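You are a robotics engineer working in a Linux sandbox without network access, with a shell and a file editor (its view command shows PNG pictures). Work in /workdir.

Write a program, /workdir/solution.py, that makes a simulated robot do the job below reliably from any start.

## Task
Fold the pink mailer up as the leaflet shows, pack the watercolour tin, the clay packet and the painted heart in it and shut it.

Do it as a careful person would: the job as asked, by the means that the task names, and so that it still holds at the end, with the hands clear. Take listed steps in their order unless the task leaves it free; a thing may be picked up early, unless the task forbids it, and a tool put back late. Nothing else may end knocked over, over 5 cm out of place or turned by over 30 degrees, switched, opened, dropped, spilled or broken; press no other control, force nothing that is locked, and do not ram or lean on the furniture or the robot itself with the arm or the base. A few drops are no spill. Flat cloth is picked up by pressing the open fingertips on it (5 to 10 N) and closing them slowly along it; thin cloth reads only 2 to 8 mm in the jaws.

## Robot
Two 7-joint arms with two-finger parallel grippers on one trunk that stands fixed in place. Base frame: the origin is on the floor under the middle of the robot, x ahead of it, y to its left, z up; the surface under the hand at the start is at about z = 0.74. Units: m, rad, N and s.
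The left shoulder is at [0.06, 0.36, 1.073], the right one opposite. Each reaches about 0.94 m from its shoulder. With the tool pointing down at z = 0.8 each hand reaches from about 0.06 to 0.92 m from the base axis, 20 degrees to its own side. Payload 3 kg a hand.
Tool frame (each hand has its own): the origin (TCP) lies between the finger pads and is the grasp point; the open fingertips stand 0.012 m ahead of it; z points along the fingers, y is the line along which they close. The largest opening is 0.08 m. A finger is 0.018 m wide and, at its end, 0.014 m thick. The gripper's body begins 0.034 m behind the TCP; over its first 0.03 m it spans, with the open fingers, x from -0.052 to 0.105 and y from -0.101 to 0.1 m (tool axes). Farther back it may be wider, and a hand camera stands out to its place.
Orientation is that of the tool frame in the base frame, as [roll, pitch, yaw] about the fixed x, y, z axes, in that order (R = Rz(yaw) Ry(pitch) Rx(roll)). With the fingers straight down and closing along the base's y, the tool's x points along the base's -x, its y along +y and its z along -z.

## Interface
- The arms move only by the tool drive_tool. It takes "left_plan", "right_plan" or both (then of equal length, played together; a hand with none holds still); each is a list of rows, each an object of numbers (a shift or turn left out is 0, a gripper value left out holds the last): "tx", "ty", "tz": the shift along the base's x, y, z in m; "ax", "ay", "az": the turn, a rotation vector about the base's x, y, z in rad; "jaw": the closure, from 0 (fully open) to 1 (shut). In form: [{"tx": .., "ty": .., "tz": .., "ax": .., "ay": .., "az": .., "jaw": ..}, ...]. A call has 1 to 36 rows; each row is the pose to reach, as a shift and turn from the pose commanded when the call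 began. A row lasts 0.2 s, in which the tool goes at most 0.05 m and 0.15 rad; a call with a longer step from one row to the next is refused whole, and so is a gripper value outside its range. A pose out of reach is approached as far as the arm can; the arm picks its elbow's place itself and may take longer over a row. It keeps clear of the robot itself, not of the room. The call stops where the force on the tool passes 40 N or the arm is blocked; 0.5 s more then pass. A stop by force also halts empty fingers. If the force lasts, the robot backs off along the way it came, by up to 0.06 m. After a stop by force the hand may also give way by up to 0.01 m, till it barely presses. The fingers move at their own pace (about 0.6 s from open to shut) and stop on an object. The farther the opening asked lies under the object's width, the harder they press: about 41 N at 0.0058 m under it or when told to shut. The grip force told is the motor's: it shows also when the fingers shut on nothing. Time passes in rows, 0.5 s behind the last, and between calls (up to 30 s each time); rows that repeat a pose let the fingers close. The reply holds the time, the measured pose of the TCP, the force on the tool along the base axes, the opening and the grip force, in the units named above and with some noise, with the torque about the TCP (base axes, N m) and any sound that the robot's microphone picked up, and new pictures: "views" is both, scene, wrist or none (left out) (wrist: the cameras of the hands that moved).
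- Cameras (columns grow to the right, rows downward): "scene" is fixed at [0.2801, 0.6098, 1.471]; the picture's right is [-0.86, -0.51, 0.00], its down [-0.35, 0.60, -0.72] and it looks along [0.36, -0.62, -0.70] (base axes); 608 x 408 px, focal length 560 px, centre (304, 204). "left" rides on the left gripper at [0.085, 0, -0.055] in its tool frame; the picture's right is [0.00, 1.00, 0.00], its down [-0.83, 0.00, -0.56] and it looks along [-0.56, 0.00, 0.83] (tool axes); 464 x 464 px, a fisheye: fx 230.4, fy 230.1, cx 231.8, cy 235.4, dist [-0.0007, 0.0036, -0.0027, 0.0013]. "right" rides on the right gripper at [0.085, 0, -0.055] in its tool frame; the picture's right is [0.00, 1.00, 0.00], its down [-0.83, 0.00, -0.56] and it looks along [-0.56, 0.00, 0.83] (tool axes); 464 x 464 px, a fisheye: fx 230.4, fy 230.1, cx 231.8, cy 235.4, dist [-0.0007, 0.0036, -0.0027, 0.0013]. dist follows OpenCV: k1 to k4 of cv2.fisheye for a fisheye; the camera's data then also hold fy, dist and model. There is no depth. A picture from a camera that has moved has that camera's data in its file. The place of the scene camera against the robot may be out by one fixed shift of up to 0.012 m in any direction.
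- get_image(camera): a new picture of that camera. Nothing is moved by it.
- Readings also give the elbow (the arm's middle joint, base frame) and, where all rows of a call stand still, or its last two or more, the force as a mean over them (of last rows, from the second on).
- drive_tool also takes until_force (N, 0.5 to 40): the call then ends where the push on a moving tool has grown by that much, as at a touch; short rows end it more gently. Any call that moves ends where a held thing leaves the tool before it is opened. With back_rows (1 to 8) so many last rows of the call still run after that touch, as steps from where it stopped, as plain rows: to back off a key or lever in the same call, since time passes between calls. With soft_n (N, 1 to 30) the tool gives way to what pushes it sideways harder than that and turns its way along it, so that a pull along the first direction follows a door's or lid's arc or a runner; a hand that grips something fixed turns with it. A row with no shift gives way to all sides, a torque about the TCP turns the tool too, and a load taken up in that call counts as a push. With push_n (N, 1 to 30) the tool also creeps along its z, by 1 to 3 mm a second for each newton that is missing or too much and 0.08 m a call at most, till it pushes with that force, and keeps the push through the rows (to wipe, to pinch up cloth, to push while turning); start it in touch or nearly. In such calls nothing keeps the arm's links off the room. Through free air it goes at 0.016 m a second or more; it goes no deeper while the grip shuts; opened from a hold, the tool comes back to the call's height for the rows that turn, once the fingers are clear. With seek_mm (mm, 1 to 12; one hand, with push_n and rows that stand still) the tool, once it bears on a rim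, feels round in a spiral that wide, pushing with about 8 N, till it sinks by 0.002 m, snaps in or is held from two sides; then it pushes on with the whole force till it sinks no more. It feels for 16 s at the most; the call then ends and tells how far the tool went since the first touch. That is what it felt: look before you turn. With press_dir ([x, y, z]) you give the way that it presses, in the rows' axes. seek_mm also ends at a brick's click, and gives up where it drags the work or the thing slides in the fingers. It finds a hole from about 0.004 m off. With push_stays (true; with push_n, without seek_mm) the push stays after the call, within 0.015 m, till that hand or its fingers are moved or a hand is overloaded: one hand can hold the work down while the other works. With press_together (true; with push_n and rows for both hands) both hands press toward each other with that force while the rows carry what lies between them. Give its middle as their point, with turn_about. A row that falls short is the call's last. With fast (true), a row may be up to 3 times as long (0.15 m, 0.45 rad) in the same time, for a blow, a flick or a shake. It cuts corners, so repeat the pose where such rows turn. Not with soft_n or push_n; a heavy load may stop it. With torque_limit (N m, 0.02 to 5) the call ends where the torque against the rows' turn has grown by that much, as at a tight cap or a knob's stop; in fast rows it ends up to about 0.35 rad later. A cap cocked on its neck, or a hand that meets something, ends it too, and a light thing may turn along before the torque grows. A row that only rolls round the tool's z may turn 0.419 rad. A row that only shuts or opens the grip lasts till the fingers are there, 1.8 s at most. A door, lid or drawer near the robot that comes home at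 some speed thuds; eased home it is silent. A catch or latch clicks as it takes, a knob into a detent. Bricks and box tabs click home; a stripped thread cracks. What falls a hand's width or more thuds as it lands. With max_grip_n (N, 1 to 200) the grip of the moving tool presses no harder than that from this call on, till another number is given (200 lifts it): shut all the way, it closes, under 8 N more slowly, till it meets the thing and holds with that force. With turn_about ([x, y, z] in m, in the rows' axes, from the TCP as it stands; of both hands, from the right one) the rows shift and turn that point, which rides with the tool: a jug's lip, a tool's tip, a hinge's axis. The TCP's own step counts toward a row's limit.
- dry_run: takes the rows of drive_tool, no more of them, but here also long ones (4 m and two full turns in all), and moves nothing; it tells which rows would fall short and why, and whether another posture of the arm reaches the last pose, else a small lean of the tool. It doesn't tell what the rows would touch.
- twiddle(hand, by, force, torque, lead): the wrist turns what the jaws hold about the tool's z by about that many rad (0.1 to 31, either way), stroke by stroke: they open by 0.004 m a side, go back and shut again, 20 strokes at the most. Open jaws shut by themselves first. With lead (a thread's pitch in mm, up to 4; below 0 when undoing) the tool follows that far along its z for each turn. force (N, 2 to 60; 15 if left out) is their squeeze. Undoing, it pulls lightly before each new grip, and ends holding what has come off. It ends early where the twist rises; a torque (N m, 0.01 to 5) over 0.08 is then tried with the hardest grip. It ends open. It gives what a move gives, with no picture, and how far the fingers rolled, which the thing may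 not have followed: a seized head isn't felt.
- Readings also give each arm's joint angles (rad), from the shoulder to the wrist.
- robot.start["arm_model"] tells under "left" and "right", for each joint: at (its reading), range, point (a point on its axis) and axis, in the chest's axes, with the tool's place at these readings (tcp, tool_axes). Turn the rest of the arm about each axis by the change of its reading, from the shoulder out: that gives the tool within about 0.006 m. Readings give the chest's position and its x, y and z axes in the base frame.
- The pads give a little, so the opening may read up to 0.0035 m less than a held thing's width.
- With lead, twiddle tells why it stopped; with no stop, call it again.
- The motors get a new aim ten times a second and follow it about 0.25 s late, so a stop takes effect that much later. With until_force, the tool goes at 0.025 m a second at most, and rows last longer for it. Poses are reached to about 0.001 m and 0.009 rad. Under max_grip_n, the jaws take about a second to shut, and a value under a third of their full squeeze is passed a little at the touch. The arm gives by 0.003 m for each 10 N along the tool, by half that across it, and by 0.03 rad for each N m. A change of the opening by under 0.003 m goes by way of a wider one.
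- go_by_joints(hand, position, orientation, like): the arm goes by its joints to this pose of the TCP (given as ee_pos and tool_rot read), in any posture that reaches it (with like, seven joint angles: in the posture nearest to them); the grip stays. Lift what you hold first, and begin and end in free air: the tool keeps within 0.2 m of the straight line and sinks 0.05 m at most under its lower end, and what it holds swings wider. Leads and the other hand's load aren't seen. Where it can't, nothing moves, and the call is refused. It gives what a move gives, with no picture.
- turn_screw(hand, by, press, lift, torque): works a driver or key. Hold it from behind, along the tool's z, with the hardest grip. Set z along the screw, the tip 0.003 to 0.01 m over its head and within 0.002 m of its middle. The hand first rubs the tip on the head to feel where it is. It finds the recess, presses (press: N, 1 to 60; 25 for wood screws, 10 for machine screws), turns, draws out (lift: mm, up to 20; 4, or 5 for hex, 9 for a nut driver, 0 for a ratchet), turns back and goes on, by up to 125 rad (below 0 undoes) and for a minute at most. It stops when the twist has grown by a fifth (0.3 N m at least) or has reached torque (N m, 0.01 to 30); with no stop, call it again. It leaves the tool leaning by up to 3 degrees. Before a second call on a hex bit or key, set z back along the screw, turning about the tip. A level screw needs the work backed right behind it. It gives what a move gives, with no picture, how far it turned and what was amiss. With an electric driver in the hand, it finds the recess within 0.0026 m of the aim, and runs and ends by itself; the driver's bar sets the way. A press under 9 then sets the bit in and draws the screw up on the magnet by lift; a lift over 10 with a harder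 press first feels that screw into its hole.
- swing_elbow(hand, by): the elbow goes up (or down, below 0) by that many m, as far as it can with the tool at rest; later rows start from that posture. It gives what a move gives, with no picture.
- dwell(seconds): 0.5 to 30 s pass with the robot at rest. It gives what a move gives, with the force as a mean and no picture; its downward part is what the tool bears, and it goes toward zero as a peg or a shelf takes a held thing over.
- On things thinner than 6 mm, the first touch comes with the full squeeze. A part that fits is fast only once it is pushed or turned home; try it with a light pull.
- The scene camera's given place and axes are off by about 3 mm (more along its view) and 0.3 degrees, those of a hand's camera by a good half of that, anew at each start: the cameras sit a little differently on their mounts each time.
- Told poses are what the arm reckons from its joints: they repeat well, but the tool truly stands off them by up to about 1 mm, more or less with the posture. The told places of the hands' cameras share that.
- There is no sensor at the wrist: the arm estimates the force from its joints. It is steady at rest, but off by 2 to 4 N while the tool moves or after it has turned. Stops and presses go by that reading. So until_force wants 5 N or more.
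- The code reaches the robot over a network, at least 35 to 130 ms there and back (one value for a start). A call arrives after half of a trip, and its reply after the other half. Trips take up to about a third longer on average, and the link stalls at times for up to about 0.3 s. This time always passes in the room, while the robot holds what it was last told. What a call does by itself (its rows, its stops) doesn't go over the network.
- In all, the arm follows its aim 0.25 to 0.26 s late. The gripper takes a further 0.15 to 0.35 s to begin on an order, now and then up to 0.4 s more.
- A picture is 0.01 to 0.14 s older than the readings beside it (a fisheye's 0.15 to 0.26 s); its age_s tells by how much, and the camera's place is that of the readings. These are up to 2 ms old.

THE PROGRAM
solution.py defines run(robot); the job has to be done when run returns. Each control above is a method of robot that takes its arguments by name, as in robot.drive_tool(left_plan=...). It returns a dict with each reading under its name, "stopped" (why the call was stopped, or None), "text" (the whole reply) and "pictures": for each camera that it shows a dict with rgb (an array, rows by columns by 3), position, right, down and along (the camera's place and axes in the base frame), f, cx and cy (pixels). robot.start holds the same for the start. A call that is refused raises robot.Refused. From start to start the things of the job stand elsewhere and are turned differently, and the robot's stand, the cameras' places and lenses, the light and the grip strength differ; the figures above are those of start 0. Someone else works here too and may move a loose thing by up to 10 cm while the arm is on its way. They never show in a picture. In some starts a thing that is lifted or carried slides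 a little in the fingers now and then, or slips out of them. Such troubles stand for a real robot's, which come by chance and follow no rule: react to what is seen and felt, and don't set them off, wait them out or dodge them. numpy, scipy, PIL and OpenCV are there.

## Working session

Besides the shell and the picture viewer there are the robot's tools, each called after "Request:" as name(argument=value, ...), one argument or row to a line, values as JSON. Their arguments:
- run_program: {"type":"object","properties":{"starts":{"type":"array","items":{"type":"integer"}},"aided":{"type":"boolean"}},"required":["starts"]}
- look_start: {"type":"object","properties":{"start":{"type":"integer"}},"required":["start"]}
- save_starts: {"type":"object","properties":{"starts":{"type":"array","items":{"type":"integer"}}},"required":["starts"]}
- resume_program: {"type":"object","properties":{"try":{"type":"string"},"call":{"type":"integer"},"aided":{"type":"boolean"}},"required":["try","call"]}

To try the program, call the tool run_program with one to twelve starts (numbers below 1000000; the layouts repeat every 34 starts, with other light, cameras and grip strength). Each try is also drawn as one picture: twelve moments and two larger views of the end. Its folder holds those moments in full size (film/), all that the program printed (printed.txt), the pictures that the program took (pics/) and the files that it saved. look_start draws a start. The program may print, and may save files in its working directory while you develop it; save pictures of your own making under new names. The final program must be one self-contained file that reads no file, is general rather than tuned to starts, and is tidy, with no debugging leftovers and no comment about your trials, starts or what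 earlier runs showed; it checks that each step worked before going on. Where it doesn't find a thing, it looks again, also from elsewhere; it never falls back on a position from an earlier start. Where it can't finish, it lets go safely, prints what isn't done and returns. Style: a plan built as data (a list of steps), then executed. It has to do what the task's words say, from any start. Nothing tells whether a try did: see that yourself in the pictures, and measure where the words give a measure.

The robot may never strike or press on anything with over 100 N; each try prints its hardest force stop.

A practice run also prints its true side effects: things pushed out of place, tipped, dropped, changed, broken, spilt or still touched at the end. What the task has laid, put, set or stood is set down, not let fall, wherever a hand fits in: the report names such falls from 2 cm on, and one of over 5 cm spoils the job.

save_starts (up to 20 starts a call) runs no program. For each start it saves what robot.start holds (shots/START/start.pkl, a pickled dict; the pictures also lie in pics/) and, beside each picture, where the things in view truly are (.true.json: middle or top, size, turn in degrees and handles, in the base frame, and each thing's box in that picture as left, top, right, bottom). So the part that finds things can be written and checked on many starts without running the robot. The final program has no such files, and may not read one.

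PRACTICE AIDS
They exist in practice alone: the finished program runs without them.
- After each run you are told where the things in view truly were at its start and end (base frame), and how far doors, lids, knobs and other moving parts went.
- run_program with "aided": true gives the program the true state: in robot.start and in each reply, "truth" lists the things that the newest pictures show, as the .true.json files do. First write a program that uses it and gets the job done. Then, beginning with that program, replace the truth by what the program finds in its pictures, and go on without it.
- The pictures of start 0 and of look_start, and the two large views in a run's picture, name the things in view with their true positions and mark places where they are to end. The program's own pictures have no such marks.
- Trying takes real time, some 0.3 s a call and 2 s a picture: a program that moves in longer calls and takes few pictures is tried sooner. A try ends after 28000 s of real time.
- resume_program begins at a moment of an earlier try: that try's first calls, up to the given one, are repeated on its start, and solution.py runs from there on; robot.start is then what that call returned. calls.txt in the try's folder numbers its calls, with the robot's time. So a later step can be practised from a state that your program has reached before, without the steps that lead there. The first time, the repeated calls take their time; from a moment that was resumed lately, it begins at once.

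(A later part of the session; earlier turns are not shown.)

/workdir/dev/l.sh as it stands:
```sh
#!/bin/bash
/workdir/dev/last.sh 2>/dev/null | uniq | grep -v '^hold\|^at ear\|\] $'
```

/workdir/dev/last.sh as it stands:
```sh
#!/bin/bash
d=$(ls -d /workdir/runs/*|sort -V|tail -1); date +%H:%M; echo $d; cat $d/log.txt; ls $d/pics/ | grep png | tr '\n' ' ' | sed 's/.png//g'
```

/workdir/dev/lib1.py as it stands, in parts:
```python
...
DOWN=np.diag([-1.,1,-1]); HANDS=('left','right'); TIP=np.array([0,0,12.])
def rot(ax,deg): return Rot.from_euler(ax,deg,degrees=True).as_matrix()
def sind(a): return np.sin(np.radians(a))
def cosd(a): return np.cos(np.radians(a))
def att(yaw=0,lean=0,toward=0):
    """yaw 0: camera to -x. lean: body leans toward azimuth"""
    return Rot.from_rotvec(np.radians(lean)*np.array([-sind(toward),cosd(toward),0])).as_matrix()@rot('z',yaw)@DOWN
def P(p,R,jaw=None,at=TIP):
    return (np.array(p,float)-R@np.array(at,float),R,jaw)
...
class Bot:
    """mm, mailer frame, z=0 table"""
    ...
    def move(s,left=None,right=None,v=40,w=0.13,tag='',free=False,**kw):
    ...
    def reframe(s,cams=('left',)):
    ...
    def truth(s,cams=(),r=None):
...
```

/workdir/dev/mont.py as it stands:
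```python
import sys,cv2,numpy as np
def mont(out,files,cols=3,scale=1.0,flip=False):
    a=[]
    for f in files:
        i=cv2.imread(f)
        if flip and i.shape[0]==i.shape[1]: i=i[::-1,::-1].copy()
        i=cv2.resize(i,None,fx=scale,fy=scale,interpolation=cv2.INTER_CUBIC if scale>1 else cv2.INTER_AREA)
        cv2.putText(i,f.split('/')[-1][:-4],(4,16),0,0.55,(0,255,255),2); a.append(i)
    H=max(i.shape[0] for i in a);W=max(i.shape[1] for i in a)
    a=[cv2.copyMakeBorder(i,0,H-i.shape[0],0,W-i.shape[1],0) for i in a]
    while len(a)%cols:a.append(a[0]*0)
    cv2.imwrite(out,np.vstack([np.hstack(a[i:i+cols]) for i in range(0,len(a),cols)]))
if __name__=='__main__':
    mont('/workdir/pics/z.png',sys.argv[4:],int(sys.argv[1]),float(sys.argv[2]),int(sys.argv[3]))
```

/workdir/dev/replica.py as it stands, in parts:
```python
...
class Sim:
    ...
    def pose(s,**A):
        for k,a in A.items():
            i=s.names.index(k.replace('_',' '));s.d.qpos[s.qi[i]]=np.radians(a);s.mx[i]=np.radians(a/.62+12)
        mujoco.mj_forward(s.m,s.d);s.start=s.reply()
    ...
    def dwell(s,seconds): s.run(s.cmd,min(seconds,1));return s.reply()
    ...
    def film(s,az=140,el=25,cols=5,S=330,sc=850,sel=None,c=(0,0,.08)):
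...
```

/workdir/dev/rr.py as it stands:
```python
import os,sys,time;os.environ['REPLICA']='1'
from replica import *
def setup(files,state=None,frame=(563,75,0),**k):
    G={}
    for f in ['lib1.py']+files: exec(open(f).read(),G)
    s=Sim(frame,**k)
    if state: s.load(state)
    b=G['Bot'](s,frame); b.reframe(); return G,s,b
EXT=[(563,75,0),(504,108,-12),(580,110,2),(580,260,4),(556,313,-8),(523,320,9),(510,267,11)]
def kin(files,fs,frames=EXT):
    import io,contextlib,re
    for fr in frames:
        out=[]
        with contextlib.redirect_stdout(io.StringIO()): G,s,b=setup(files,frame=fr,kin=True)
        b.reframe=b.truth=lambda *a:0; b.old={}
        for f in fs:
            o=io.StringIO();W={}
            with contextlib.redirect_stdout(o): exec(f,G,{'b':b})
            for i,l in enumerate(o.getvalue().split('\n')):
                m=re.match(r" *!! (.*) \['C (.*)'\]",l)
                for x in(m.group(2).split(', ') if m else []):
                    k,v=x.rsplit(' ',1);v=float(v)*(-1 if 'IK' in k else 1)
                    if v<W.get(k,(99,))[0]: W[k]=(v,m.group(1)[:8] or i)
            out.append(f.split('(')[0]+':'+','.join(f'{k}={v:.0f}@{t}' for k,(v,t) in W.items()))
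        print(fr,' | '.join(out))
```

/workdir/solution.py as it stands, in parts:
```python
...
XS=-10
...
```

```bash
cd /workdir/dev; ./l.sh
```

```text
23:18
/workdir/runs/025_start0
     T [-70   0   0   0   0] LFE=76 LBE=75 RBE=74
     frame [493.   74.7] 0.6
     T  RFE=75
     frame [493.   74.7] 0.6
touch t=208.1 | l e[1.3 0.2 1.1] F[-1  1  4] g79.8 | r e[-0.3  0.2  1.3] F[-1 -3  2] g79.9
c t=210.0 | l e[ 1.   1.3 -0.1] F[-1  3  2] g80.0 | r e[-0.4 -1.3 -0.1] F[ 1 -5  2] g80.0
     T  BW=74 FW=79
s9 t=211.3 | l e[0.3 2.1 0.2] F[-2  6  1] g80.0 | r e[-0.1 -1.6  0.1] F[ 2 -7 -2] g80.0
     T  LO=3 RO=4 LT=6 RT=6 LI=6 RI=5
s15 t=212.4 | l e[0.5 2.1 0.3] F[-1  6  1] g80.0 | r e[-0.5 -1.3 -0.2] F[ 0 -6  0] g80.0
     T  LO=5 RO=5 LT=10 RT=10 LI=10 RI=10
s21 t=213.5 | l e[ 0.7  0.1 -0.5] F[-1  1  0] g79.9 | r e[-0.2  0.1 -0.8] F[ 1 -2 -2] g80.0
     T [ 0  3  0 -1  0] LO=1 RO=0 LT=-0 RT=-0 LI=-0 RI=-0
s27 t=214.6 | l e[ 1.1  0.1 -0.3] F[-1  1  0] g79.9 | r e[-0.   0.2  0.4] F[ 1 -1 -1] g80.0
s36 t=215.9 | l e[ 1.3  0.5 -0.1] F[-2  1  0] g79.9 | r e[-0.2  0.  -0.4] F[ 0 -2  0] g80.0
s45 t=217.1 | l e[ 1.  -0.   0.1] F[-1  0 -1] g79.9 | r e[-0.8 -0.5  0.1] F[ 1 -3 -1] g80.0
s rel t=220.8 | l e[0. 0. 0.] F[-1  2  0] g0.0 | r e[0. 0. 0.] F[-4 -1  2] g0.0
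     frame [493.  78.] 0.0
130_left 132_left 134_left 134_right 135_left 135_right 136_left 136_right 138_left 138_right 139_left 139_right 140_left 140_right 141_left 141_right 143_left 
```

```bash
cd /workdir/dev
cat > st3.py <<'EOF'
def both(f): return {h:f(s) for h,s in SG.items()}
OTHER={'left':'right','right':'left'}; XS=-8
def side(s,y,z,l=0,g=0,d=0,pad=False):
    """inner finger's outer face, d above its tip, (or its pad-side tip corner) at (y,z)"""
    return P([XS,s*y,z],att(0,l,90*s),g,[0,-s*(g/2+(0 if pad else 14)),12-d])
def vgrip(s,p,r,l,yo=91):
    """inner wall p below horizontal, touched r from its hinge; outer finger's tip at yo"""
    y,z=81.3-r*cosd(p)-1.5*sind(p),64.5-r*sind(p)+1.5*cosd(p)
    return side(s,y,z,l,(yo-y)/cosd(l),pad=True)
def wall_grip(s,a,g,d=28,roll=0,dz=0):
    Q=rot('x',-s*roll); o=np.array([0,s*110,0])
    return P(o+Q@([-54-d*cosd(a),s*62,1.5+d*sind(a)+dz]-o),Q@att(-s*90,90-a,180),g)
def pinch(b,h):
    s=SG[h]
    b.move(**{h:[wall_grip(s,75,36,110),wall_grip(s,75,36)]},free=True,v=25)
    b.move(**{h:[wall_grip(s,75,g) for g in(26,16,8,0,0)]},tag='pinch')
    b.move(**{h:[wall_grip(s,a,0,dz=-1) for a in(79,83,87)]},tag='upright',views='wrist')
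def unpinch(b,h):
    s=SG[h]; b.move(**{h:[wall_grip(s,87,g) for g in(10,20,30,36)]+[wall_grip(s,84,36,110)]},v=25,free=True)
def raise_side(b,h):
    s=SG[h]; o=OTHER[h]
    def under(y,z): return P([XS,s*y,z],att(s*90,50,s*90),0,CAMF)
    def arc(a,r=112): return 88.2+r*cosd(a),r*sind(a)
    b.move(**{h:[P([0,s*230,110],att(0,20,s*90),0),under(232,70),under(232,22)],o:wall_grip(-s,87,0,roll=7)},tag='rolled',views='wrist')
    b.move(**{h:under(204,22)},v=10)
    b.move(**{o:[wall_grip(-s,87,0,roll=k,dz=-1) for k in(6,4,2,0)]},tag='down',views='wrist')
    b.move(**{h:[under(*arc(a)) for a in range(15,76,6)]},v=15,tag='s75',views='wrist')
    b.move(**{h:[under(*arc(a)) for a in(60,45)]+[under(230,90),side(s,215,70,45)]},v=25,tag='s rel',views='wrist')
    b.move(**{h:[side(s,*arc(a),45) for a in range(30,91,6)]},v=15,tag='s90',views='wrist')
    b.move(**{h:[side(s,88-k*6,112-k*2,45,k*10) for k in range(1,7)]},v=6,tag='o130',views='wrist')
    b.move(**{h:side(s,48,80,45,62,pad=True)},v=8,tag='o150',views='wrist')
    b.move(**{h:[vgrip(s,p,38,40) for p in(-10,0)]},v=8,tag='v0',views='wrist')
    b.move(**{h:[vgrip(s,p,36,l) for p,l in((10,35),(20,30),(25,20))]},v=8,tag='v25',views='both')
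def lock_side(b,h):
    s=SG[h]
    b.move(**{h:[vgrip(s,p,36,l) for p,l in((35,15),(45,10),(55,5))]},v=8,tag='v55',views='wrist')
    b.move(**{h:[vgrip(s,p,36,0) for p in(65,72)]},v=5,tag='v72',views='wrist')
    for z in(24,20,17): b.move(**{h:P([XS,s*81,z],DOWN,21)},v=2,tag=f'palm{z}',views='wrist')
    b.move(**{h:[P([XS,s*y,18],DOWN,g) for y,g in((83,16),(84.7,12),(84.7,0),(84.7,0))]},v=5,tag='squeeze',views='wrist'); b.truth([OTHER[h]])
    b.move(**{h:[P([XS,s*85,26],DOWN,40)]*3+[P([XS,s*85,90],DOWN,40),P([XS,s*200,130],DOWN,40)]},v=20,tag='out',views='both')
def sides(b):
    for h in('right','left'):
        pinch(b,OTHER[h]); b.reframe([OTHER[h]]); raise_side(b,h); lock_side(b,h); unpinch(b,OTHER[h]); b.move(**{OTHER[h]:P([-20,-SG[h]*230,130],DOWN,0)},free=True); b.reframe([h])
EOF
cat > t.py <<'EOF'
from rr import *
G,s,b=setup(['st2.py','st3.py'],frame=(496,75,0),mu=.5)
s.pose(front_wall=80,back_wall=78,left_front_ear=75,right_front_ear=75,left_back_ear=75,right_back_ear=75)
exec("b.move(left=P([0,178,120],att(-90,15,90)));sides(b)",G,{'b':b})
s.film(az=190,el=15,cols=6,sel=slice(1,19),S=330,c=(0,-.04,.14),sc=700)
kin(['st2.py','st3.py'],["sides(b)"],[(496,75,0),(496,200,0),(496,320,0),(568,107,0),(568,275,0)])
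EOF
python t.py | cut -c1-230 | grep -v " t=" | sed 's/[LR].pad.>front wall [0-9]*,* *//g' | grep -v "'C '" | uniq > t.out; head -42 t.out; tail -5 t.out
```

```text
     frame [496.  75.] 0.0
     T  BW=76 FW=75 LFE=75 RFE=75 LBE=75 RBE=75
     T  FW=87
     frame [496.  75.] 0.0
     T [ 0  1 12  0  7] LO=5
   !! down ['C R.f+>right inner wall 1, R.f->right inner wall 1']
     T  LO=0 RO=9 RT=5 RI=5
   !! s75 ['C R.f+>right inner wall 2, R.f->right inner wall 1']
     T  BW=73 RO=67 RT=15 RFE=87 RBE=81
   !! s rel ['C R.f+>right inner wall 1, R.f->right inner wall 0']
     T  BW=76 RO=32 RT=6 RI=-0 RFE=81 RBE=75
   !! s90 ['C R.f+>right inner wall 1']
     T  BW=73 RO=83 RT=14 RI=5 RFE=89 RBE=87
   !! o130 ['C R.f+>right inner wall 2']
     T  BW=75 RO=90 RT=37 RI=10 RBE=91
   !! o150 ['C R.f+>right inner wall 2, R.pad+>right inner wall 3']
     T  RT=59 RFE=90 RBE=95
   !! v0 ['C ARM 20, R.pad+>right inner wall 3']
     T  RT=65 RI=27
   !! v25 ['C ARM -7, R.pad+>right inner wall 3, R.pad->right outer wall 8']
     T  RO=88 RT=70 RI=48 RBE=92
   !! v55 ['C ARM -15, R.pad->right outer wall 8, R.pad+>right inner wall 3']
     T  RT=65 RI=80 RBE=89
   !! v72 ['C ARM -18, HAND 8, R.pad->right outer wall 8, R.pad+>right inner wall 4']
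     T  RT=61 RI=99
   !! palm24 ['C ARM -15, HAND 10, R.pad+>right inner wall 4, R.pad->right outer wall 4']
     T  RT=59 RI=105
   !! palm20 ['C ARM -13, R.pad->right outer wall 3, R.pad+>right inner wall 3, R.body>right wall top 8']
   !! palm17 ['C ARM -13, R.pad->right outer wall 3, R.body>right wall top 16, R.pad+>right inner wall 3']
   !! squeeze ['C ARM -12, R.pad->right outer wall 37, R.body>right wall top 22, R.pad+>right inner wall 38, CLICK 0']
     T  RO=89 RT=74 RI=107
   !! out ['C ARM -24, R.pad->right outer wall 36, R.pad+>right inner wall 35, HAND 8']
     T  RT=69 RI=87
     T  FW=82 RI=86
     frame [495.9  74.7] -0.1
   !!  ['C R.pad->right inner wall 4']
   !! pinch ['C R.pad->right inner wall 1, R.f->right inner wall 1, ']
     T [ 0 -6  5  0  5] BW=76 FW=81
   !! upright ['C R.f->right inner wall 1']
     T [ 0 -6  0  0  0] FW=87 RI=87
     T [ 0 -6  0  0  0] 
     frame [495.8  69. ] -0.1
(496, 75, 0) sides:ARM=-24@out,HAND=8@v72
(496, 200, 0) sides:ARM=-24@out,HAND=8@v72
(496, 320, 0) sides:lim4 left=2@0,ARM=-24@out,HAND=8@v72
(568, 107, 0) sides:ARM=-24@out,HAND=8@v72
(568, 275, 0) sides:ARM=-24@out,HAND=8@v72
```

View /workdir/pics/z.png

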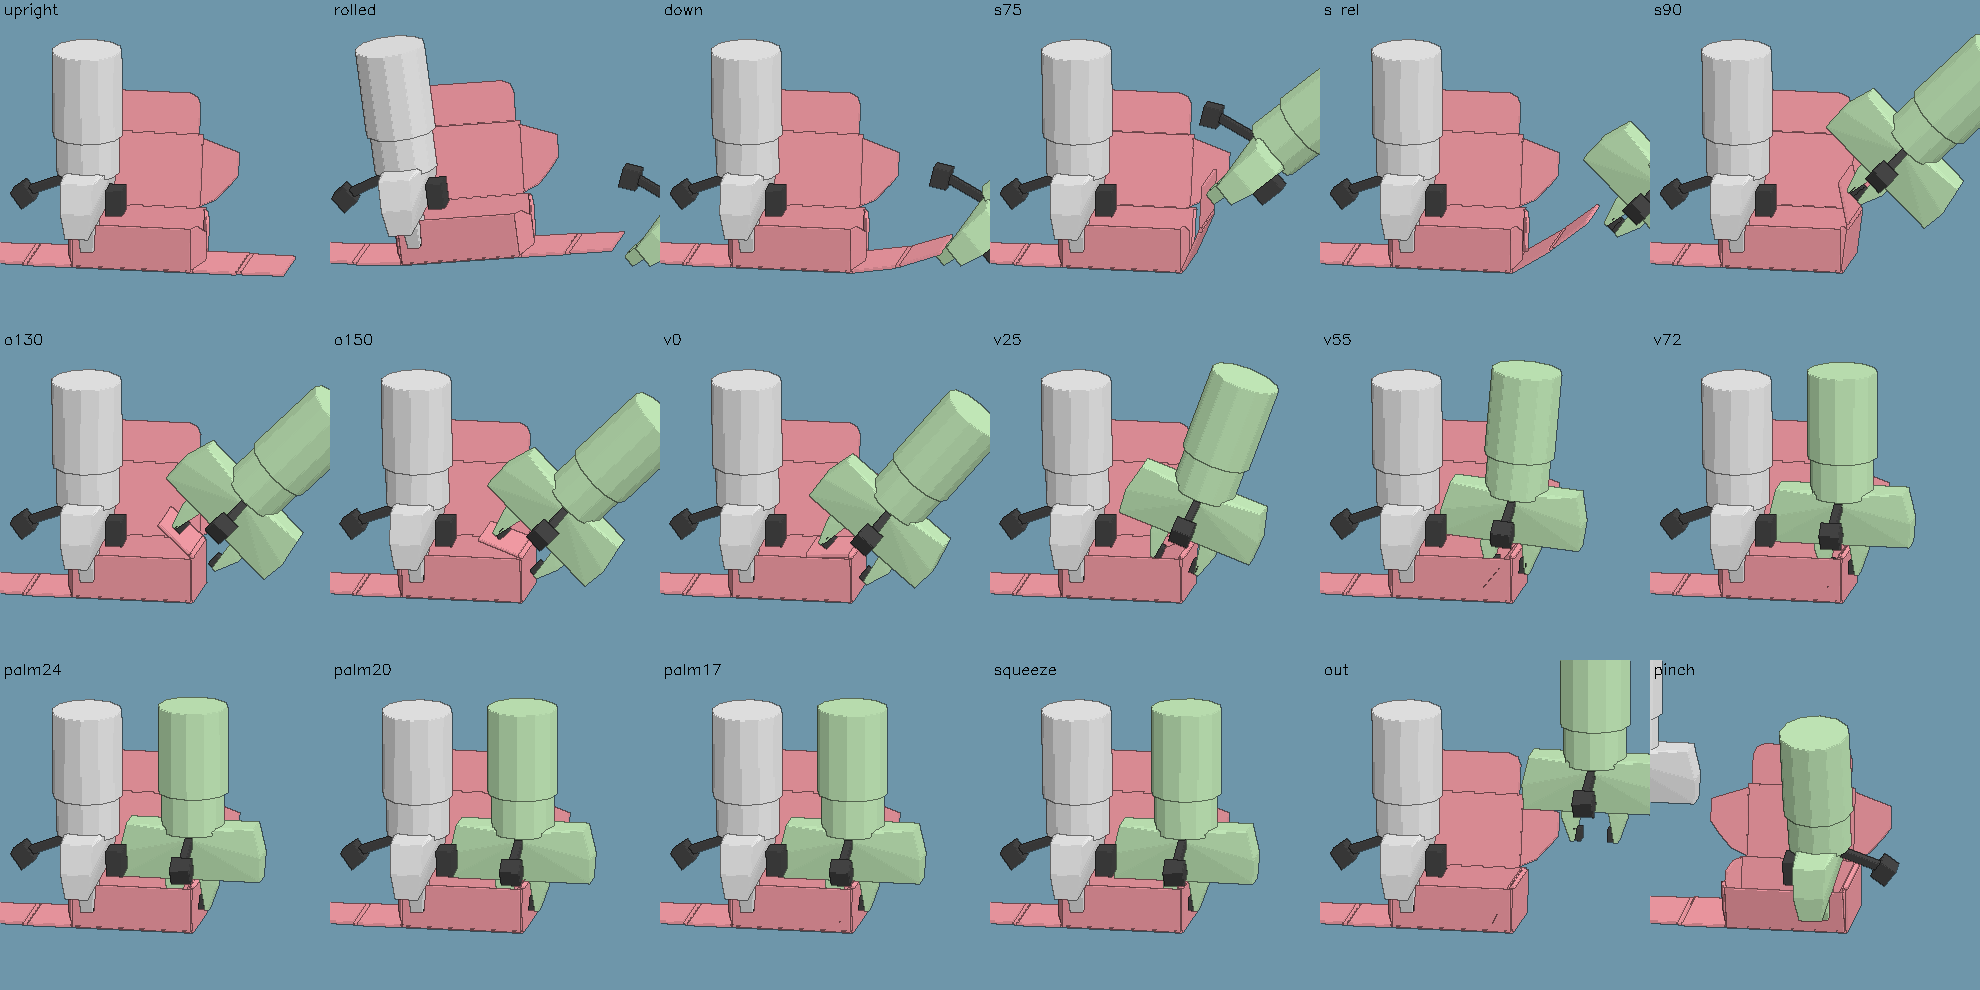

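```bash
cd /workdir/dev; python - <<'EOF'
s=open('st3.py').read()
s=s.replace("g,d=28,roll","g,d=45,roll").replace("s*62,1.5+d*sind(a)+dz]-o),Q@att(-s*90,90-a,180),g)","s*55,1.5+d*sind(a)+dz]-o),Q@rot('y',a-90)@att(-s*90,25,s*90),g)")
s=s.replace("[P([XS,s*85,90],DOWN,40),P(","[P([XS,s*85,74],DOWN,40),P(").replace("wall_grip(s,75,36,110),wall","wall_grip(s,75,36,100),wall")
open('st3.py','w').write(s)
EOF
cat > t.py <<'EOF'
from rr import *
kin(['st2.py','st3.py'],["sides(b)"],[(496,75,0),(496,200,0),(496,320,0),(568,107,0),(568,275,0)])
EOF
python t.py
cat lib1.py st2.py st3.py - > ../solution.py <<'EOF'
def run(robot):
    b=Bot(robot); b.reframe(['left']); pinch(b,'left'); b.reframe(['left']); raise_side(b,'right'); lock_side(b,'right'); b.truth(['scene','left','right'])
EOF
```

```text
(496, 75, 0) sides:ARM=17@v72,lim6 right=6@25
(496, 200, 0) sides:
(496, 320, 0) sides:ARM=23@palm17
(568, 107, 0) sides:
(568, 275, 0) sides:
```

Request:
resume_program(
  try="023_start0",
  call=102,
  aided=true,
)

```text
start 0: the program ran to its end; ended at 242 s after 23 calls; force stops 1, the hardest at 41 N; side effects: gift box front is still touched; gift box right side is still touched; gift box right inner is still touched; picture: runs/026_start0/film.png
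truly, at the start (base frame, m): pink mailer middle [0.563, 0.075, 0.741], turned -90.0 degrees; watercolour tin middle [0.635, -0.308, 0.754], turned -91.0 degrees; pink mailer inside top [0.567, 0.075, 0.743], turned -90.0 degrees; clay packet middle [0.55, -0.301, 0.754], turned -100.0 degrees; painted heart middle [0.465, -0.294, 0.754], turned -85.0 degrees; pink mailer back wall middle [0.649, 0.075, 0.741], turned to -0.0 degrees (shut 90.0, open 0.0); pink mailer left outer wall middle [0.563, 0.195, 0.741], turned to -0.0 degrees (shut 90.0, open 0.0); pink mailer left back ear middle [0.647, 0.184, 0.741], turned to 0.0 degrees (shut 90.0, open 0.0); pink mailer left wall top middle [0.563, 0.23, 0.741], turned to 0.0 degrees (shut 90.0, open 0.0); pink mailer front wall middle [0.478, 0.075, 0.741], turned to 0.0 degrees (shut 90.0, open 0.0); pink mailer left front ear middle [0.479, 0.184, 0.741], turned to -0.0 degrees (shut 90.0, open 0.0); gift board middle [0.55, -0.301, 0.743], turned -95.0 degrees; pink mailer lid middle [0.732, 0.075, 0.741], turned to -0.0 degrees (shut 90.0, open 0.0); pink mailer left lid wing middle [0.733, 0.175, 0.741], turned to 0.0 degrees (shut 90.0, open 0.0); pink mailer left inner wall middle [0.563, 0.264, 0.741], turned to 0.0 degrees (shut 90.0, open 0.0); pink mailer right back ear middle [0.647, -0.034, 0.741], turned to 0.0 degrees (shut 90.0, open 0.0)
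truly, at the end (base frame, m): pink mailer middle [0.496, 0.074, 0.742], turned -89.0 degrees; watercolour tin middle [0.635, -0.308, 0.754], turned -91.0 degrees; clay packet middle [0.55, -0.301, 0.754], turned -100.0 degrees; pink mailer right inner wall middle [0.498, 0.003, 0.782], turned to 113.0 degrees (shut 90.0, open 0.0); pink mailer right outer wall middle [0.498, -0.014, 0.774], turned to 89.6 degrees (shut 90.0, open 0.0); pink mailer right wall top middle [0.498, -0.012, 0.808], turned to 41.6 degrees (shut 90.0, open 0.0); pink mailer right front ear middle [0.466, -0.012, 0.773], turned to 89.5 degrees (shut 90.0, open 0.0); pink mailer left front ear middle [0.461, 0.164, 0.773], turned to 75.8 degrees (shut 90.0, open 0.0); pink mailer right back ear middle [0.541, -0.01, 0.779], turned to 89.3 degrees (shut 90.0, open 0.0); pink mailer front wall middle [0.44, 0.073, 0.773], turned to 86.9 degrees (shut 90.0, open 0.0); pink mailer left outer wall middle [0.493, 0.194, 0.742], turned to 0.5 degrees (shut 90.0, open 0.0); pink mailer left back ear middle [0.537, 0.166, 0.778], turned to 75.3 degrees (shut 90.0, open 0.0); pink mailer back wall middle [0.561, 0.076, 0.771], turned to 68.9 degrees (shut 90.0, open 0.0); pink mailer left wall top middle [0.492, 0.229, 0.742], turned to 0.7 degrees (shut 90.0, open 0.0); pink mailer right lid wing middle [0.594, -0.023, 0.85], turned to 0.0 degrees (shut 90.0, open 0.0); pink mailer lid middle [0.592, 0.077, 0.849], turned to 0.1 degrees (shut 90.0, open 0.0)
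truly, parts that move: pink mailer back wall turns from 90 (shut) to 0 (open) degrees: -0 at the start, -0 to 74.4 on the way, 68.9 at the end; pink mailer left outer wall turns from 90 (shut) to 0 (open) degrees: -0 at the start, -0 to 5.9 on the way, 0.5 at the end; pink mailer left back ear turns from 90 (shut) to 0 (open) degrees: 0 at the start, 0 to 75.4 on the way, 75.3 at the end; pink mailer left wall top turns from 90 (shut) to 0 (open) degrees: 0 at the start, -0.4 to 0.7 on the way, 0.7 at the end; pink mailer front wall turns from 90 (shut) to 0 (open) degrees: 0 at the start, 0 to 87.2 on the way, 86.9 at the end; pink mailer left front ear turns from 90 (shut) to 0 (open) degrees: -0 at the start, -0 to 75.9 on the way, 75.8 at the end; pink mailer lid turns from 90 (shut) to 0 (open) degrees: -0 at the start, -0 to 0.7 on the way, 0.1 at the end; pink mailer left lid wing turns from 90 (shut) to 0 (open) degrees: 0 at the start, 0 to 0.2 on the way, 0.2 at the end
```

```bash
cd /workdir/dev; ./l.sh
```

```text
23:25
/workdir/runs/026_start0
     T [-70   0   0   0   0] LFE=76 LBE=75 RBE=74
     frame [493.   74.7] 0.6
pinch t=208.2 | l e[ 0.4  0.7 -0.1] F[-3  0  1] g2.8
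     T  BW=74 FW=76 RFE=75
upright t=209.7 | l e[0.3 0.3 0.9] F[-3  0  4] g2.8
     T  FW=87
     frame [493.8  75. ] 1.1
rolled t=213.8 | l e[0.9 0.6 0.6] F[-3  0  0] g2.8 | r e[ 0.  -0.  -0.5] F[-5  2  2] g0.0
     T [ 1  1 14  0  7] LO=6
down t=216.6 | l e[ 0.7 -0.2  1.1] F[-3  1  2] g2.8
     T  LO=1 RO=9 RT=5 RI=5
s75 t=219.5 | r e[-0.3 -0.1  0. ] F[-7 -2  1] g0.0
     T [2 1 0 1 0] BW=71 RO=69 RT=8 RI=7 RFE=87 RBE=81
s rel t=224.2 | r e[0.6 0.1 0.2] F[-2 -1  0] g0.0
     T  RO=27 RI=1 RFE=77 RBE=74
s90 t=227.4 | r e[ 0.3  0.4 -0. ] F[-2 -3 -1] g0.0
     T [2 0 0 1 0] RO=86 RT=5 RI=4 RFE=89 RBE=88
o130 t=230.5 | r e[-0.2  0.2  1.4] F[-1 -2  6] g59.8
     T  RO=90 RT=36 RI=13 RBE=93
o150 t=232.3 | r e[0.2 0.2 0.6] F[-1 -1  2] g61.7
     T [2 1 0 1 0] RT=59 RBE=98
v0 t=233.4 | r e[ 0.2 -0.5  0.9] F[ 0 -2  3] g61.8
     T  RT=64 RI=30 RBE=100
v25 t=234.9 | r e[-0.2  0.2  0.4] F[0 1 0] g46.1
     T  BW=69 RO=88 RT=58 RI=62 RBE=89
v55 t=236.3 | r e[0.9 0.8 4.2] F[-1 -1  8] g29.4
     T [1 1 0 1 0] RT=48 RI=97
v72 t=237.9 | r e[0.1 1.9 3.4] F[-3  4  5] g25.4
     T  RO=90 RT=41 RI=112
palm24 t=239.3 | r e[ 0.1  3.  10.1] F[-6  1 21] g25.3
   !! off palm20 right 14.070340688109786 0.01410109636191629
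palm20 t=240.4 | r e[0. 0. 0.] F[-10  -2  29] g24.8
     T  RI=113
   !! palm17 ['stopped in row 4 (right hand): the force on the tool passed its limit at 41 N (the readings are from after the stop); the commanded pose is now the measured one']
130_left 133_left 134_left 135_left 135_right 138_left 139_right 140_right 141_right 143_right 144_right 145_right 146_right 146_scene 147_right 148_right 149_right 150_right 151_right 152_scene 153_left 154_right 
```

```bash
cd /workdir; p=runs/026_start0/pics; python dev/mont.py 3 1.3 1 $p/141_right.png $p/144_right.png $p/146_right.png $p/148_right.png $p/153_left.png $p/152_scene.png; cat runs/026_start0/calls.txt | tail -30 | tr '\n' ';'
```

```text
96 186.1 s get_image;97 194.8 s dwell;98 196.4 s drive_tool;99 196.6 s get_image;100 200.4 s drive_tool;101 201.7 s drive_tool;102 202.9 s drive_tool;103 203.1 s get_image;104 205.6 s drive_tool;105 208.2 s drive_tool;106 209.7 s drive_tool;107 209.9 s get_image;108 213.8 s drive_tool;109 215.1 s drive_tool;110 216.6 s drive_tool;111 219.5 s drive_tool;112 224.2 s drive_tool;113 227.4 s drive_tool;114 230.5 s drive_tool;115 232.3 s drive_tool;116 233.4 s drive_tool;117 234.9 s drive_tool;118 236.3 s drive_tool;119 237.9 s drive_tool;120 239.3 s drive_tool;121 240.4 s drive_tool;122 241.7 s drive_tool;123 241.9 s get_image;124 242.1 s get_image;125 242.2 s get_image;
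```

View /workdir/pics/z.png

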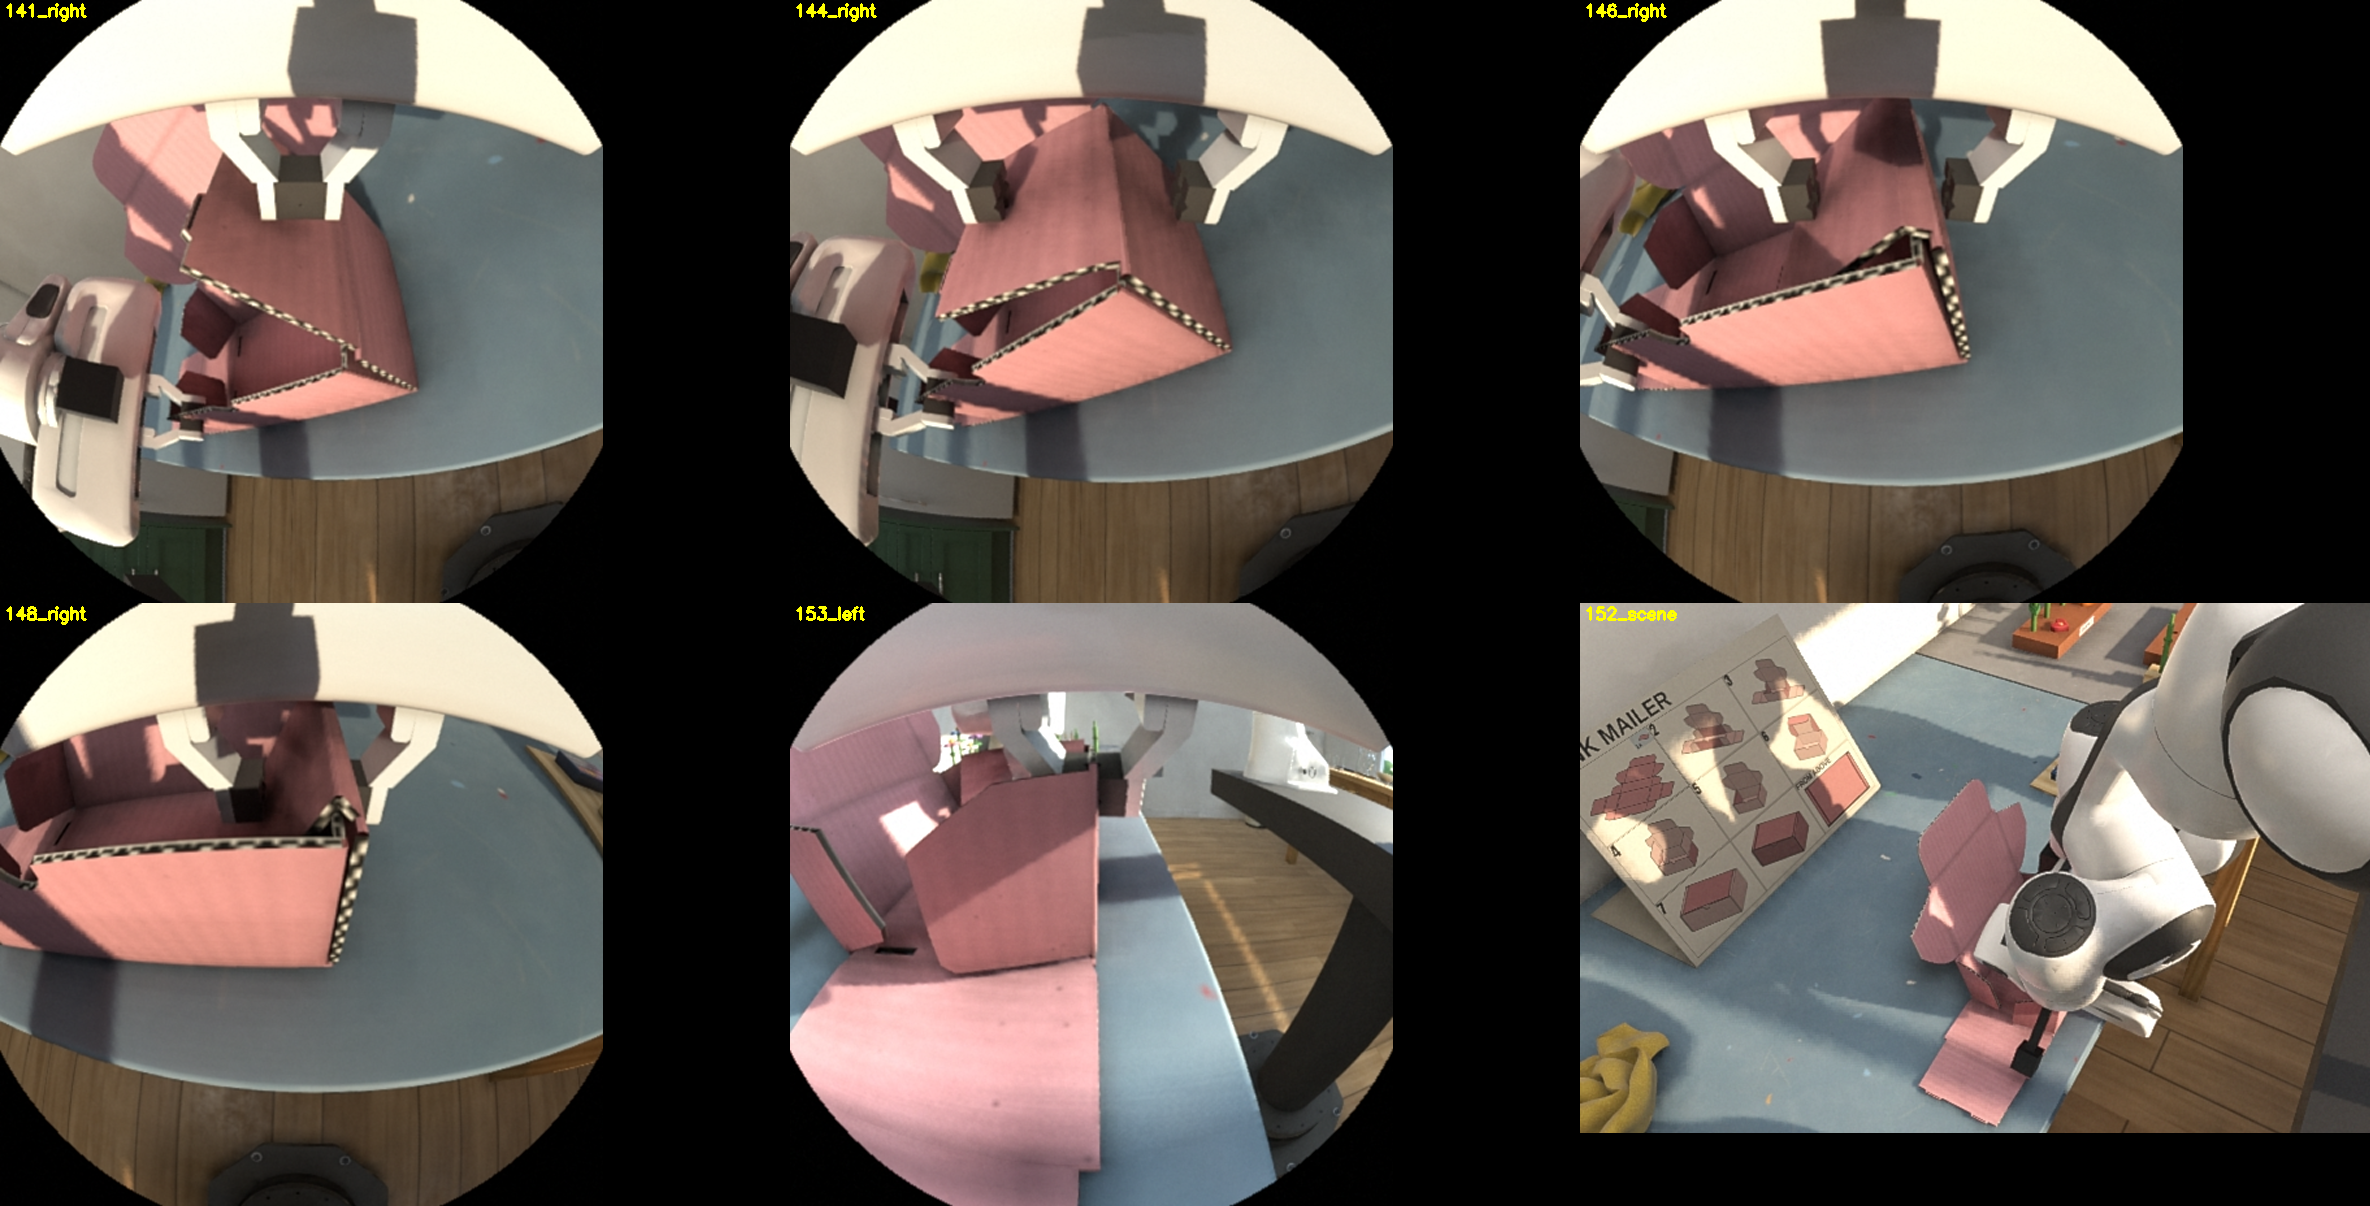

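```bash
cd /workdir/dev
python - <<'EOF'
s=open('st3.py').read()
s=s.replace("""    def arc(a,r=112): return 88.2+r*cosd(a),r*sind(a)
""","").replace("def raise_side(b,h):","""def arc(a,r=112): return 88.2+r*cosd(a),r*sind(a)
def saddle(b,h):
    s=SG[h]; R=att(s*90,80,s*90)
    def at(y,z,g): return P([0,s*y,z],R,g,[-8.7,0,0])
    b.move(**{h:[P([-50,s*170,120],att(-s*60,25,s*90),40),P([0,s*190,110],att(s*60,60,s*90),40),at(130,80,50),at(95,75,50)]},free=True,tag='over ears',views='wrist')
    b.move(**{h:[at(95,66-k*1.5,50-k*5) for k in range(11)]},v=5,tag='saddle',views='wrist')
    b.move(**{h:at(95,45,0)},v=1.5,tag='press',views='wrist')
def raise_side(b,h):""").replace("    b.move(**{h:[side(s,*arc(a),45)","def roll_over(b,h):\n    s=SG[h]\n    b.move(**{h:[side(s,*arc(a),45)")
s=s.replace("    for z in(24,20,17): b.move(**{h:P([XS,s*81,z],DOWN,21)},v=2,tag=f'palm{z}',views='wrist')\n","    b.move(**{h:vgrip(s,80,36,0)},v=5,tag='v80',views='wrist')\n").replace("P([XS,s*y,18],DOWN,g) for y,g in((83,16),","P([XS,s*y,28],DOWN,g) for y,g in(")
open('st3.py','w').write(s)
EOF
cat > t.py <<'EOF'
from rr import *
G,s,b=setup(['st2.py','st3.py'],frame=(496,75,0),mu=.4)
s.pose(front_wall=80,back_wall=74,left_front_ear=75,right_front_ear=75,left_back_ear=75,right_back_ear=75,right_outer_wall=28)
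exec("pinch(b,'left');b.move(right=side(-1,215,70,45));unpinch(b,'left');saddle(b,'left');roll_over(b,'right');lock_side(b,'right')",G,{'b':b})
s.film(az=170,el=15,cols=6,sel=slice(2,14),S=330,c=(0,0,.14),sc=700)
kin(['st2.py','st3.py'],["b.move(right=side(-1,215,70,45));pinch(b,'left');unpinch(b,'left');saddle(b,'left');roll_over(b,'right');lock_side(b,'right')"],[(496,75,0),(496,200,0),(496,320,0),(568,107,0),(568,275,0)])
EOF
python t.py | cut -c1-230 | grep -v " t=" | sed 's/[LR].pad.>front wall [0-9]*,* *//g' | grep -v "'C '" | uniq
cat lib1.py st2.py st3.py - > ../solution.py <<'EOF'
def run(robot):
    b=Bot(robot); b.reframe(['right']); unpinch(b,'left'); b.reframe(['right']); saddle(b,'left'); roll_over(b,'right'); lock_side(b,'right'); b.truth(['scene','left','right'])
EOF
```

```text
     frame [496.  75.] 0.0
     T  BW=71 FW=75 RO=27 LFE=75 RFE=75 LBE=75 RBE=75
     T  FW=87 RO=25 RFE=79
     T [ 2 -3  0 -2  0] FW=80 RO=27 RFE=75
   !! saddle ['C L.f+>left front ear 14']
     T [ 2 -3  0 -2  0] FW=89 RO=11 RFE=77
   !! press ['C L.f+>left front ear 25']
     T [ 2 -3  0 -2  0] FW=91 RO=1
   !! s90 ['C L.f+>left front ear 24']
     T [ 2 -3  0 -2  0] 
   !! o130 ['C L.f+>left front ear 24']
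     T [ 2 -3  0 -2  0] 
   !! o150 ['C L.f+>left front ear 24, R.pad->right front ear 5, R.body>right inner wall 1']
     T [ 2 -3  0 -2  0] RO=13 RT=-1 RFE=86
   !! v0 ['C L.f+>left front ear 24, R.pad->right front ear 2, R.body>right inner wall 1']
     T [ 2 -3  0 -2  0] RO=11 RI=-1 RFE=88
   !! v25 ['C L.f+>left front ear 24, R.pad->right front ear 2, R.body>right inner wall 1']
     T [ 2 -3  0 -2  0] RO=27 RFE=90
   !! v55 ['C L.f+>left front ear 24, R.pad->right front ear 4']
     T [ 2 -3  0 -2  0] 
   !! v72 ['C L.f+>left front ear 24, R.pad->right front ear 5']
     T [ 2 -3  0 -2  0] 
   !! v80 ['C L.f+>left front ear 24']
     T [ 2 -3  0 -2  0] 
   !! squeeze ['C L.f+>left front ear 24, R.pad->right front ear 42, R.pad+>right front ear 38']
     T [ 2 -3  0 -2  0] RFE=92
     T [ 2 -3  0 -2  0] 
   !! out ['C L.f+>left front ear 24, R.pad+>right front ear 8, R.pad->right front ear 12']
     T [ 2 -3  0 -2  0] 
(496, 75, 0) b.move:
(496, 200, 0) b.move:
(496, 320, 0) b.move:
(568, 107, 0) b.move:
(568, 275, 0) b.move:
```

```bash
cd /workdir/dev; python - <<'EOF'
s=open('st3.py').read()
s=s.replace("at(130,80,50),at(95,75,50)]","at(130,80,76),at(95,75,76)]").replace("[at(95,66-k*1.5,50-k*5) for k in range(11)]","[at(95,np.interp(g,[0,12,29,47,76],[50,53,58,61,66]),g) for g in range(76,-1,-4)]")
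s=s.replace("def roll_over(b,h):","def roll_over(b,h,back=False):").replace("    b.move(**{h:[vgrip(s,p,38,40) for","""    if back:
        b.last=b.r.dwell(seconds=4)
        b.move(**{h:[side(s,55,110,45,62),side(s,*arc(90),45,0)]+[side(s,*arc(a),45) for a in(80,70,60,50,40,30)]},v=20,tag='back',views='wrist'); return
    b.move(**{h:[vgrip(s,p,38,40) for""")
open('st3.py','w').write(s)
EOF
sed -i "s/;unpinch(b,'left');saddle/;roll_over(b,'right',True);unpinch(b,'left');b.reframe();saddle/" t.py
python t.py | cut -c1-230 | grep -v " t=" | sed 's/[LR].pad.>front wall [0-9]*,* *//g' | grep -v "'C '" | uniq
cat lib1.py st2.py st3.py - > ../solution.py <<'EOF'
def run(robot):
    b=Bot(robot); b.reframe(['right']); roll_over(b,'right',True); unpinch(b,'left'); b.reframe(['right']); saddle(b,'left'); roll_over(b,'right'); lock_side(b,'right'); b.truth(['scene','left','right'])
EOF
```

```text
     frame [496.  75.] 0.0
     T  BW=71 FW=75 RO=27 LFE=75 RFE=75 LBE=75 RBE=75
     T  FW=87 RO=25 RFE=79
   !! s90 ['C R.pad+>right inner wall 8']
     T  RO=48 RT=17 RI=62 RFE=85
   !! o130 ['C R.pad+>right inner wall 2, R.f->right inner wall 12']
     T  RO=16 RT=85 RI=59 RFE=87 RBE=87
   !! o150 ['C R.f->right inner wall 3']
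     T  BW=72 RO=12 RT=100 RI=62 RFE=90 RBE=90
   !! back ['C R.f->right inner wall 2, R.pad->right inner wall 0']
     T  BW=71 RO=26 RT=55 RI=31 RFE=78 RBE=75
     T  FW=80 RO=27 RFE=75
     frame [495.9  75.1] -0.1
   !! over ears ['C L.body>left lid wing 1']
     T [ 2 -4  0 -2  0] 
   !! saddle ['C L.f->left back ear 4, L.f+>left front ear 17']
     T [ 2 -4  0 -2  0] FW=90 RO=12 LFE=73 RFE=79
   !! press ['C L.f+>left front ear 24']
     T [ 2 -4  0 -2  0] FW=91 RO=2
   !! s90 ['C L.f+>left front ear 24']
     T [ 2 -4  0 -2  0] 
   !! o130 ['C L.f+>left front ear 24, R.body>right inner wall 7, R.f->right inner wall 7']
     T [ 2 -4  0 -2  0] RO=-0 RT=45 RI=49
   !! o150 ['C L.f+>left front ear 25, R.body>right inner wall 12, R.f->right inner wall 13, R.pad->right front ear 9']
     T [ 2 -4  0 -2  0] RT=28 RI=78 RFE=84
   !! v0 ['C L.f+>left front ear 23, R.pad->right front ear 7, R.body>right inner wall 13, R.f->right inner wall 21']
     T [ 1 -4  0 -2  0] RT=1 RI=113 RFE=91
   !! v25 ['C L.f+>left front ear 23, R.pad->right front ear 5, R.body>right inner wall 14, R.f->right inner wall 19']
     T [ 1 -4  0 -2  0] RO=6 RT=50 RI=61 LFE=72 RFE=92
   !! v55 ['C L.f+>left front ear 22, R.body>right inner wall 1, R.f->right inner wall 1']
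     T [ 1 -4  0 -2  0] RO=16 RI=58
   !! v72 ['C L.f+>left front ear 22, R.f->right inner wall 0, R.body>right inner wall 0']
     T [ 1 -4  0 -2  0] RO=18
   !! v80 ['C L.f+>left front ear 22, R.f->right inner wall 0, R.body>right inner wall 0']
     T [ 1 -4  0 -2  0] RI=60
   !! squeeze ['C L.f+>left front ear 23, R.body>right inner wall 1, R.f->right inner wall 1, R.pad->right front ear 48, R.pad+>right front ear 41']
     T [ 1 -4  0 -2  0] RT=52 RI=61
     T [ 1 -4  0 -2  0] 
   !! out ['C L.f+>left front ear 22, R.pad+>right front ear 7, R.pad->right front ear 13, R.body>right inner wall 1, R.f->right inner wall 1']
     T [ 1 -4  0 -2  0] RO=27 RT=55 RI=63
(496, 75, 0) b.move:
(496, 200, 0) b.move:
(496, 320, 0) b.move:
(568, 107, 0) b.move:
(568, 275, 0) b.move:
```

Request:
resume_program(
  try="026_start0",
  call=112,
  aided=true,
)

```text
start 0: the program ran to its end; ended at 257 s after 14 calls; force stops 1, the hardest at 44 N; side effects: gift box left front ear is still touched; picture: runs/027_start0/film.png
truly, at the start (base frame, m): pink mailer middle [0.563, 0.075, 0.741], turned -90.0 degrees; watercolour tin middle [0.635, -0.308, 0.754], turned -91.0 degrees; pink mailer inside top [0.567, 0.075, 0.743], turned -90.0 degrees; clay packet middle [0.55, -0.301, 0.754], turned -100.0 degrees; painted heart middle [0.465, -0.294, 0.754], turned -85.0 degrees; pink mailer back wall middle [0.649, 0.075, 0.741], turned to -0.0 degrees (shut 90.0, open 0.0); pink mailer left outer wall middle [0.563, 0.195, 0.741], turned to -0.0 degrees (shut 90.0, open 0.0); pink mailer left back ear middle [0.647, 0.184, 0.741], turned to 0.0 degrees (shut 90.0, open 0.0); pink mailer left wall top middle [0.563, 0.23, 0.741], turned to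 0.0 degrees (shut 90.0, open 0.0); pink mailer front wall middle [0.478, 0.075, 0.741], turned to 0.0 degrees (shut 90.0, open 0.0); pink mailer left front ear middle [0.479, 0.184, 0.741], turned to -0.0 degrees (shut 90.0, open 0.0); gift board middle [0.55, -0.301, 0.743], turned -95.0 degrees; pink mailer lid middle [0.732, 0.075, 0.741], turned to -0.0 degrees (shut 90.0, open 0.0); pink mailer left lid wing middle [0.733, 0.175, 0.741], turned to 0.0 degrees (shut 90.0, open 0.0); pink mailer left inner wall middle [0.563, 0.264, 0.741], turned to 0.0 degrees (shut 90.0, open 0.0); pink mailer right back ear middle [0.647, -0.034, 0.741], turned to 0.0 degrees (shut 90.0, open 0.0)
truly, at the end (base frame, m): pink mailer middle [0.51, 0.071, 0.742], turned -91.0 degrees; watercolour tin middle [0.635, -0.308, 0.754], turned -91.0 degrees; pink mailer inside top [0.514, 0.071, 0.743], turned -91.0 degrees; pink mailer left front ear middle [0.482, 0.162, 0.771], turned to 75.5 degrees (shut 90.0, open 0.0); pink mailer right inner wall middle [0.508, -0.078, 0.817], turned to 1.3 degrees (shut 90.0, open 0.0); pink mailer right wall top middle [0.508, -0.068, 0.784], turned to 33.6 degrees (shut 90.0, open 0.0); pink mailer left back ear middle [0.551, 0.161, 0.776], turned to 75.4 degrees (shut 90.0, open 0.0); pink mailer left outer wall middle [0.512, 0.191, 0.742], turned to 0.2 degrees (shut 90.0, open 0.0); pink mailer right outer wall middle [0.508, -0.042, 0.761], turned to 38.1 degrees (shut 90.0, open 0.0); pink mailer front wall middle [0.457, 0.072, 0.773], turned to 92.6 degrees (shut 90.0, open 0.0); pink mailer left lid wing middle [0.595, 0.17, 0.853], turned to 0.2 degrees (shut 90.0, open 0.0); pink mailer left inner wall middle [0.513, 0.26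, 0.742], turned to 0.5 degrees (shut 90.0, open 0.0); pink mailer right front ear middle [0.48, -0.014, 0.771], turned to 87.8 degrees (shut 90.0, open 0.0); pink mailer right back ear middle [0.548, -0.021, 0.777], turned to 73.8 degrees (shut 90.0, open 0.0); pink mailer back wall middle [0.572, 0.07, 0.772], turned to 75.4 degrees (shut 90.0, open 0.0); pink mailer lid middle [0.594, 0.07, 0.853], turned to -0.5 degrees (shut 90.0, open 0.0)
truly, parts that move: pink mailer back wall turns from 90 (shut) to 0 (open) degrees: -0 at the start, -0 to 75.4 on the way, 75.4 at the end; pink mailer left outer wall turns from 90 (shut) to 0 (open) degrees: -0 at the start, -0 to 5.9 on the way, 0.2 at the end; pink mailer left back ear turns from 90 (shut) to 0 (open) degrees: 0 at the start, 0 to 75.4 on the way, 75.4 at the end; pink mailer left wall top turns from 90 (shut) to 0 (open) degrees: 0 at the start, -0.4 to 0.7 on the way, 0.7 at the end; pink mailer front wall turns from 90 (shut) to 0 (open) degrees: 0 at the start, 0 to 92.7 on the way, 92.6 at the end; pink mailer left front ear turns from 90 (shut) to 0 (open) degrees: -0 at the start, -0 to 75.9 on the way, 75.5 at the end; pink mailer lid turns from 90 (shut) to 0 (open) degrees: -0 at the start, -0.5 to 0.7 on the way, -0.5 at the end; pink mailer left lid wing turns from 90 (shut) to 0 (open) degrees: 0 at the start, 0 to 0.2 on the way, 0.2 at the end
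```

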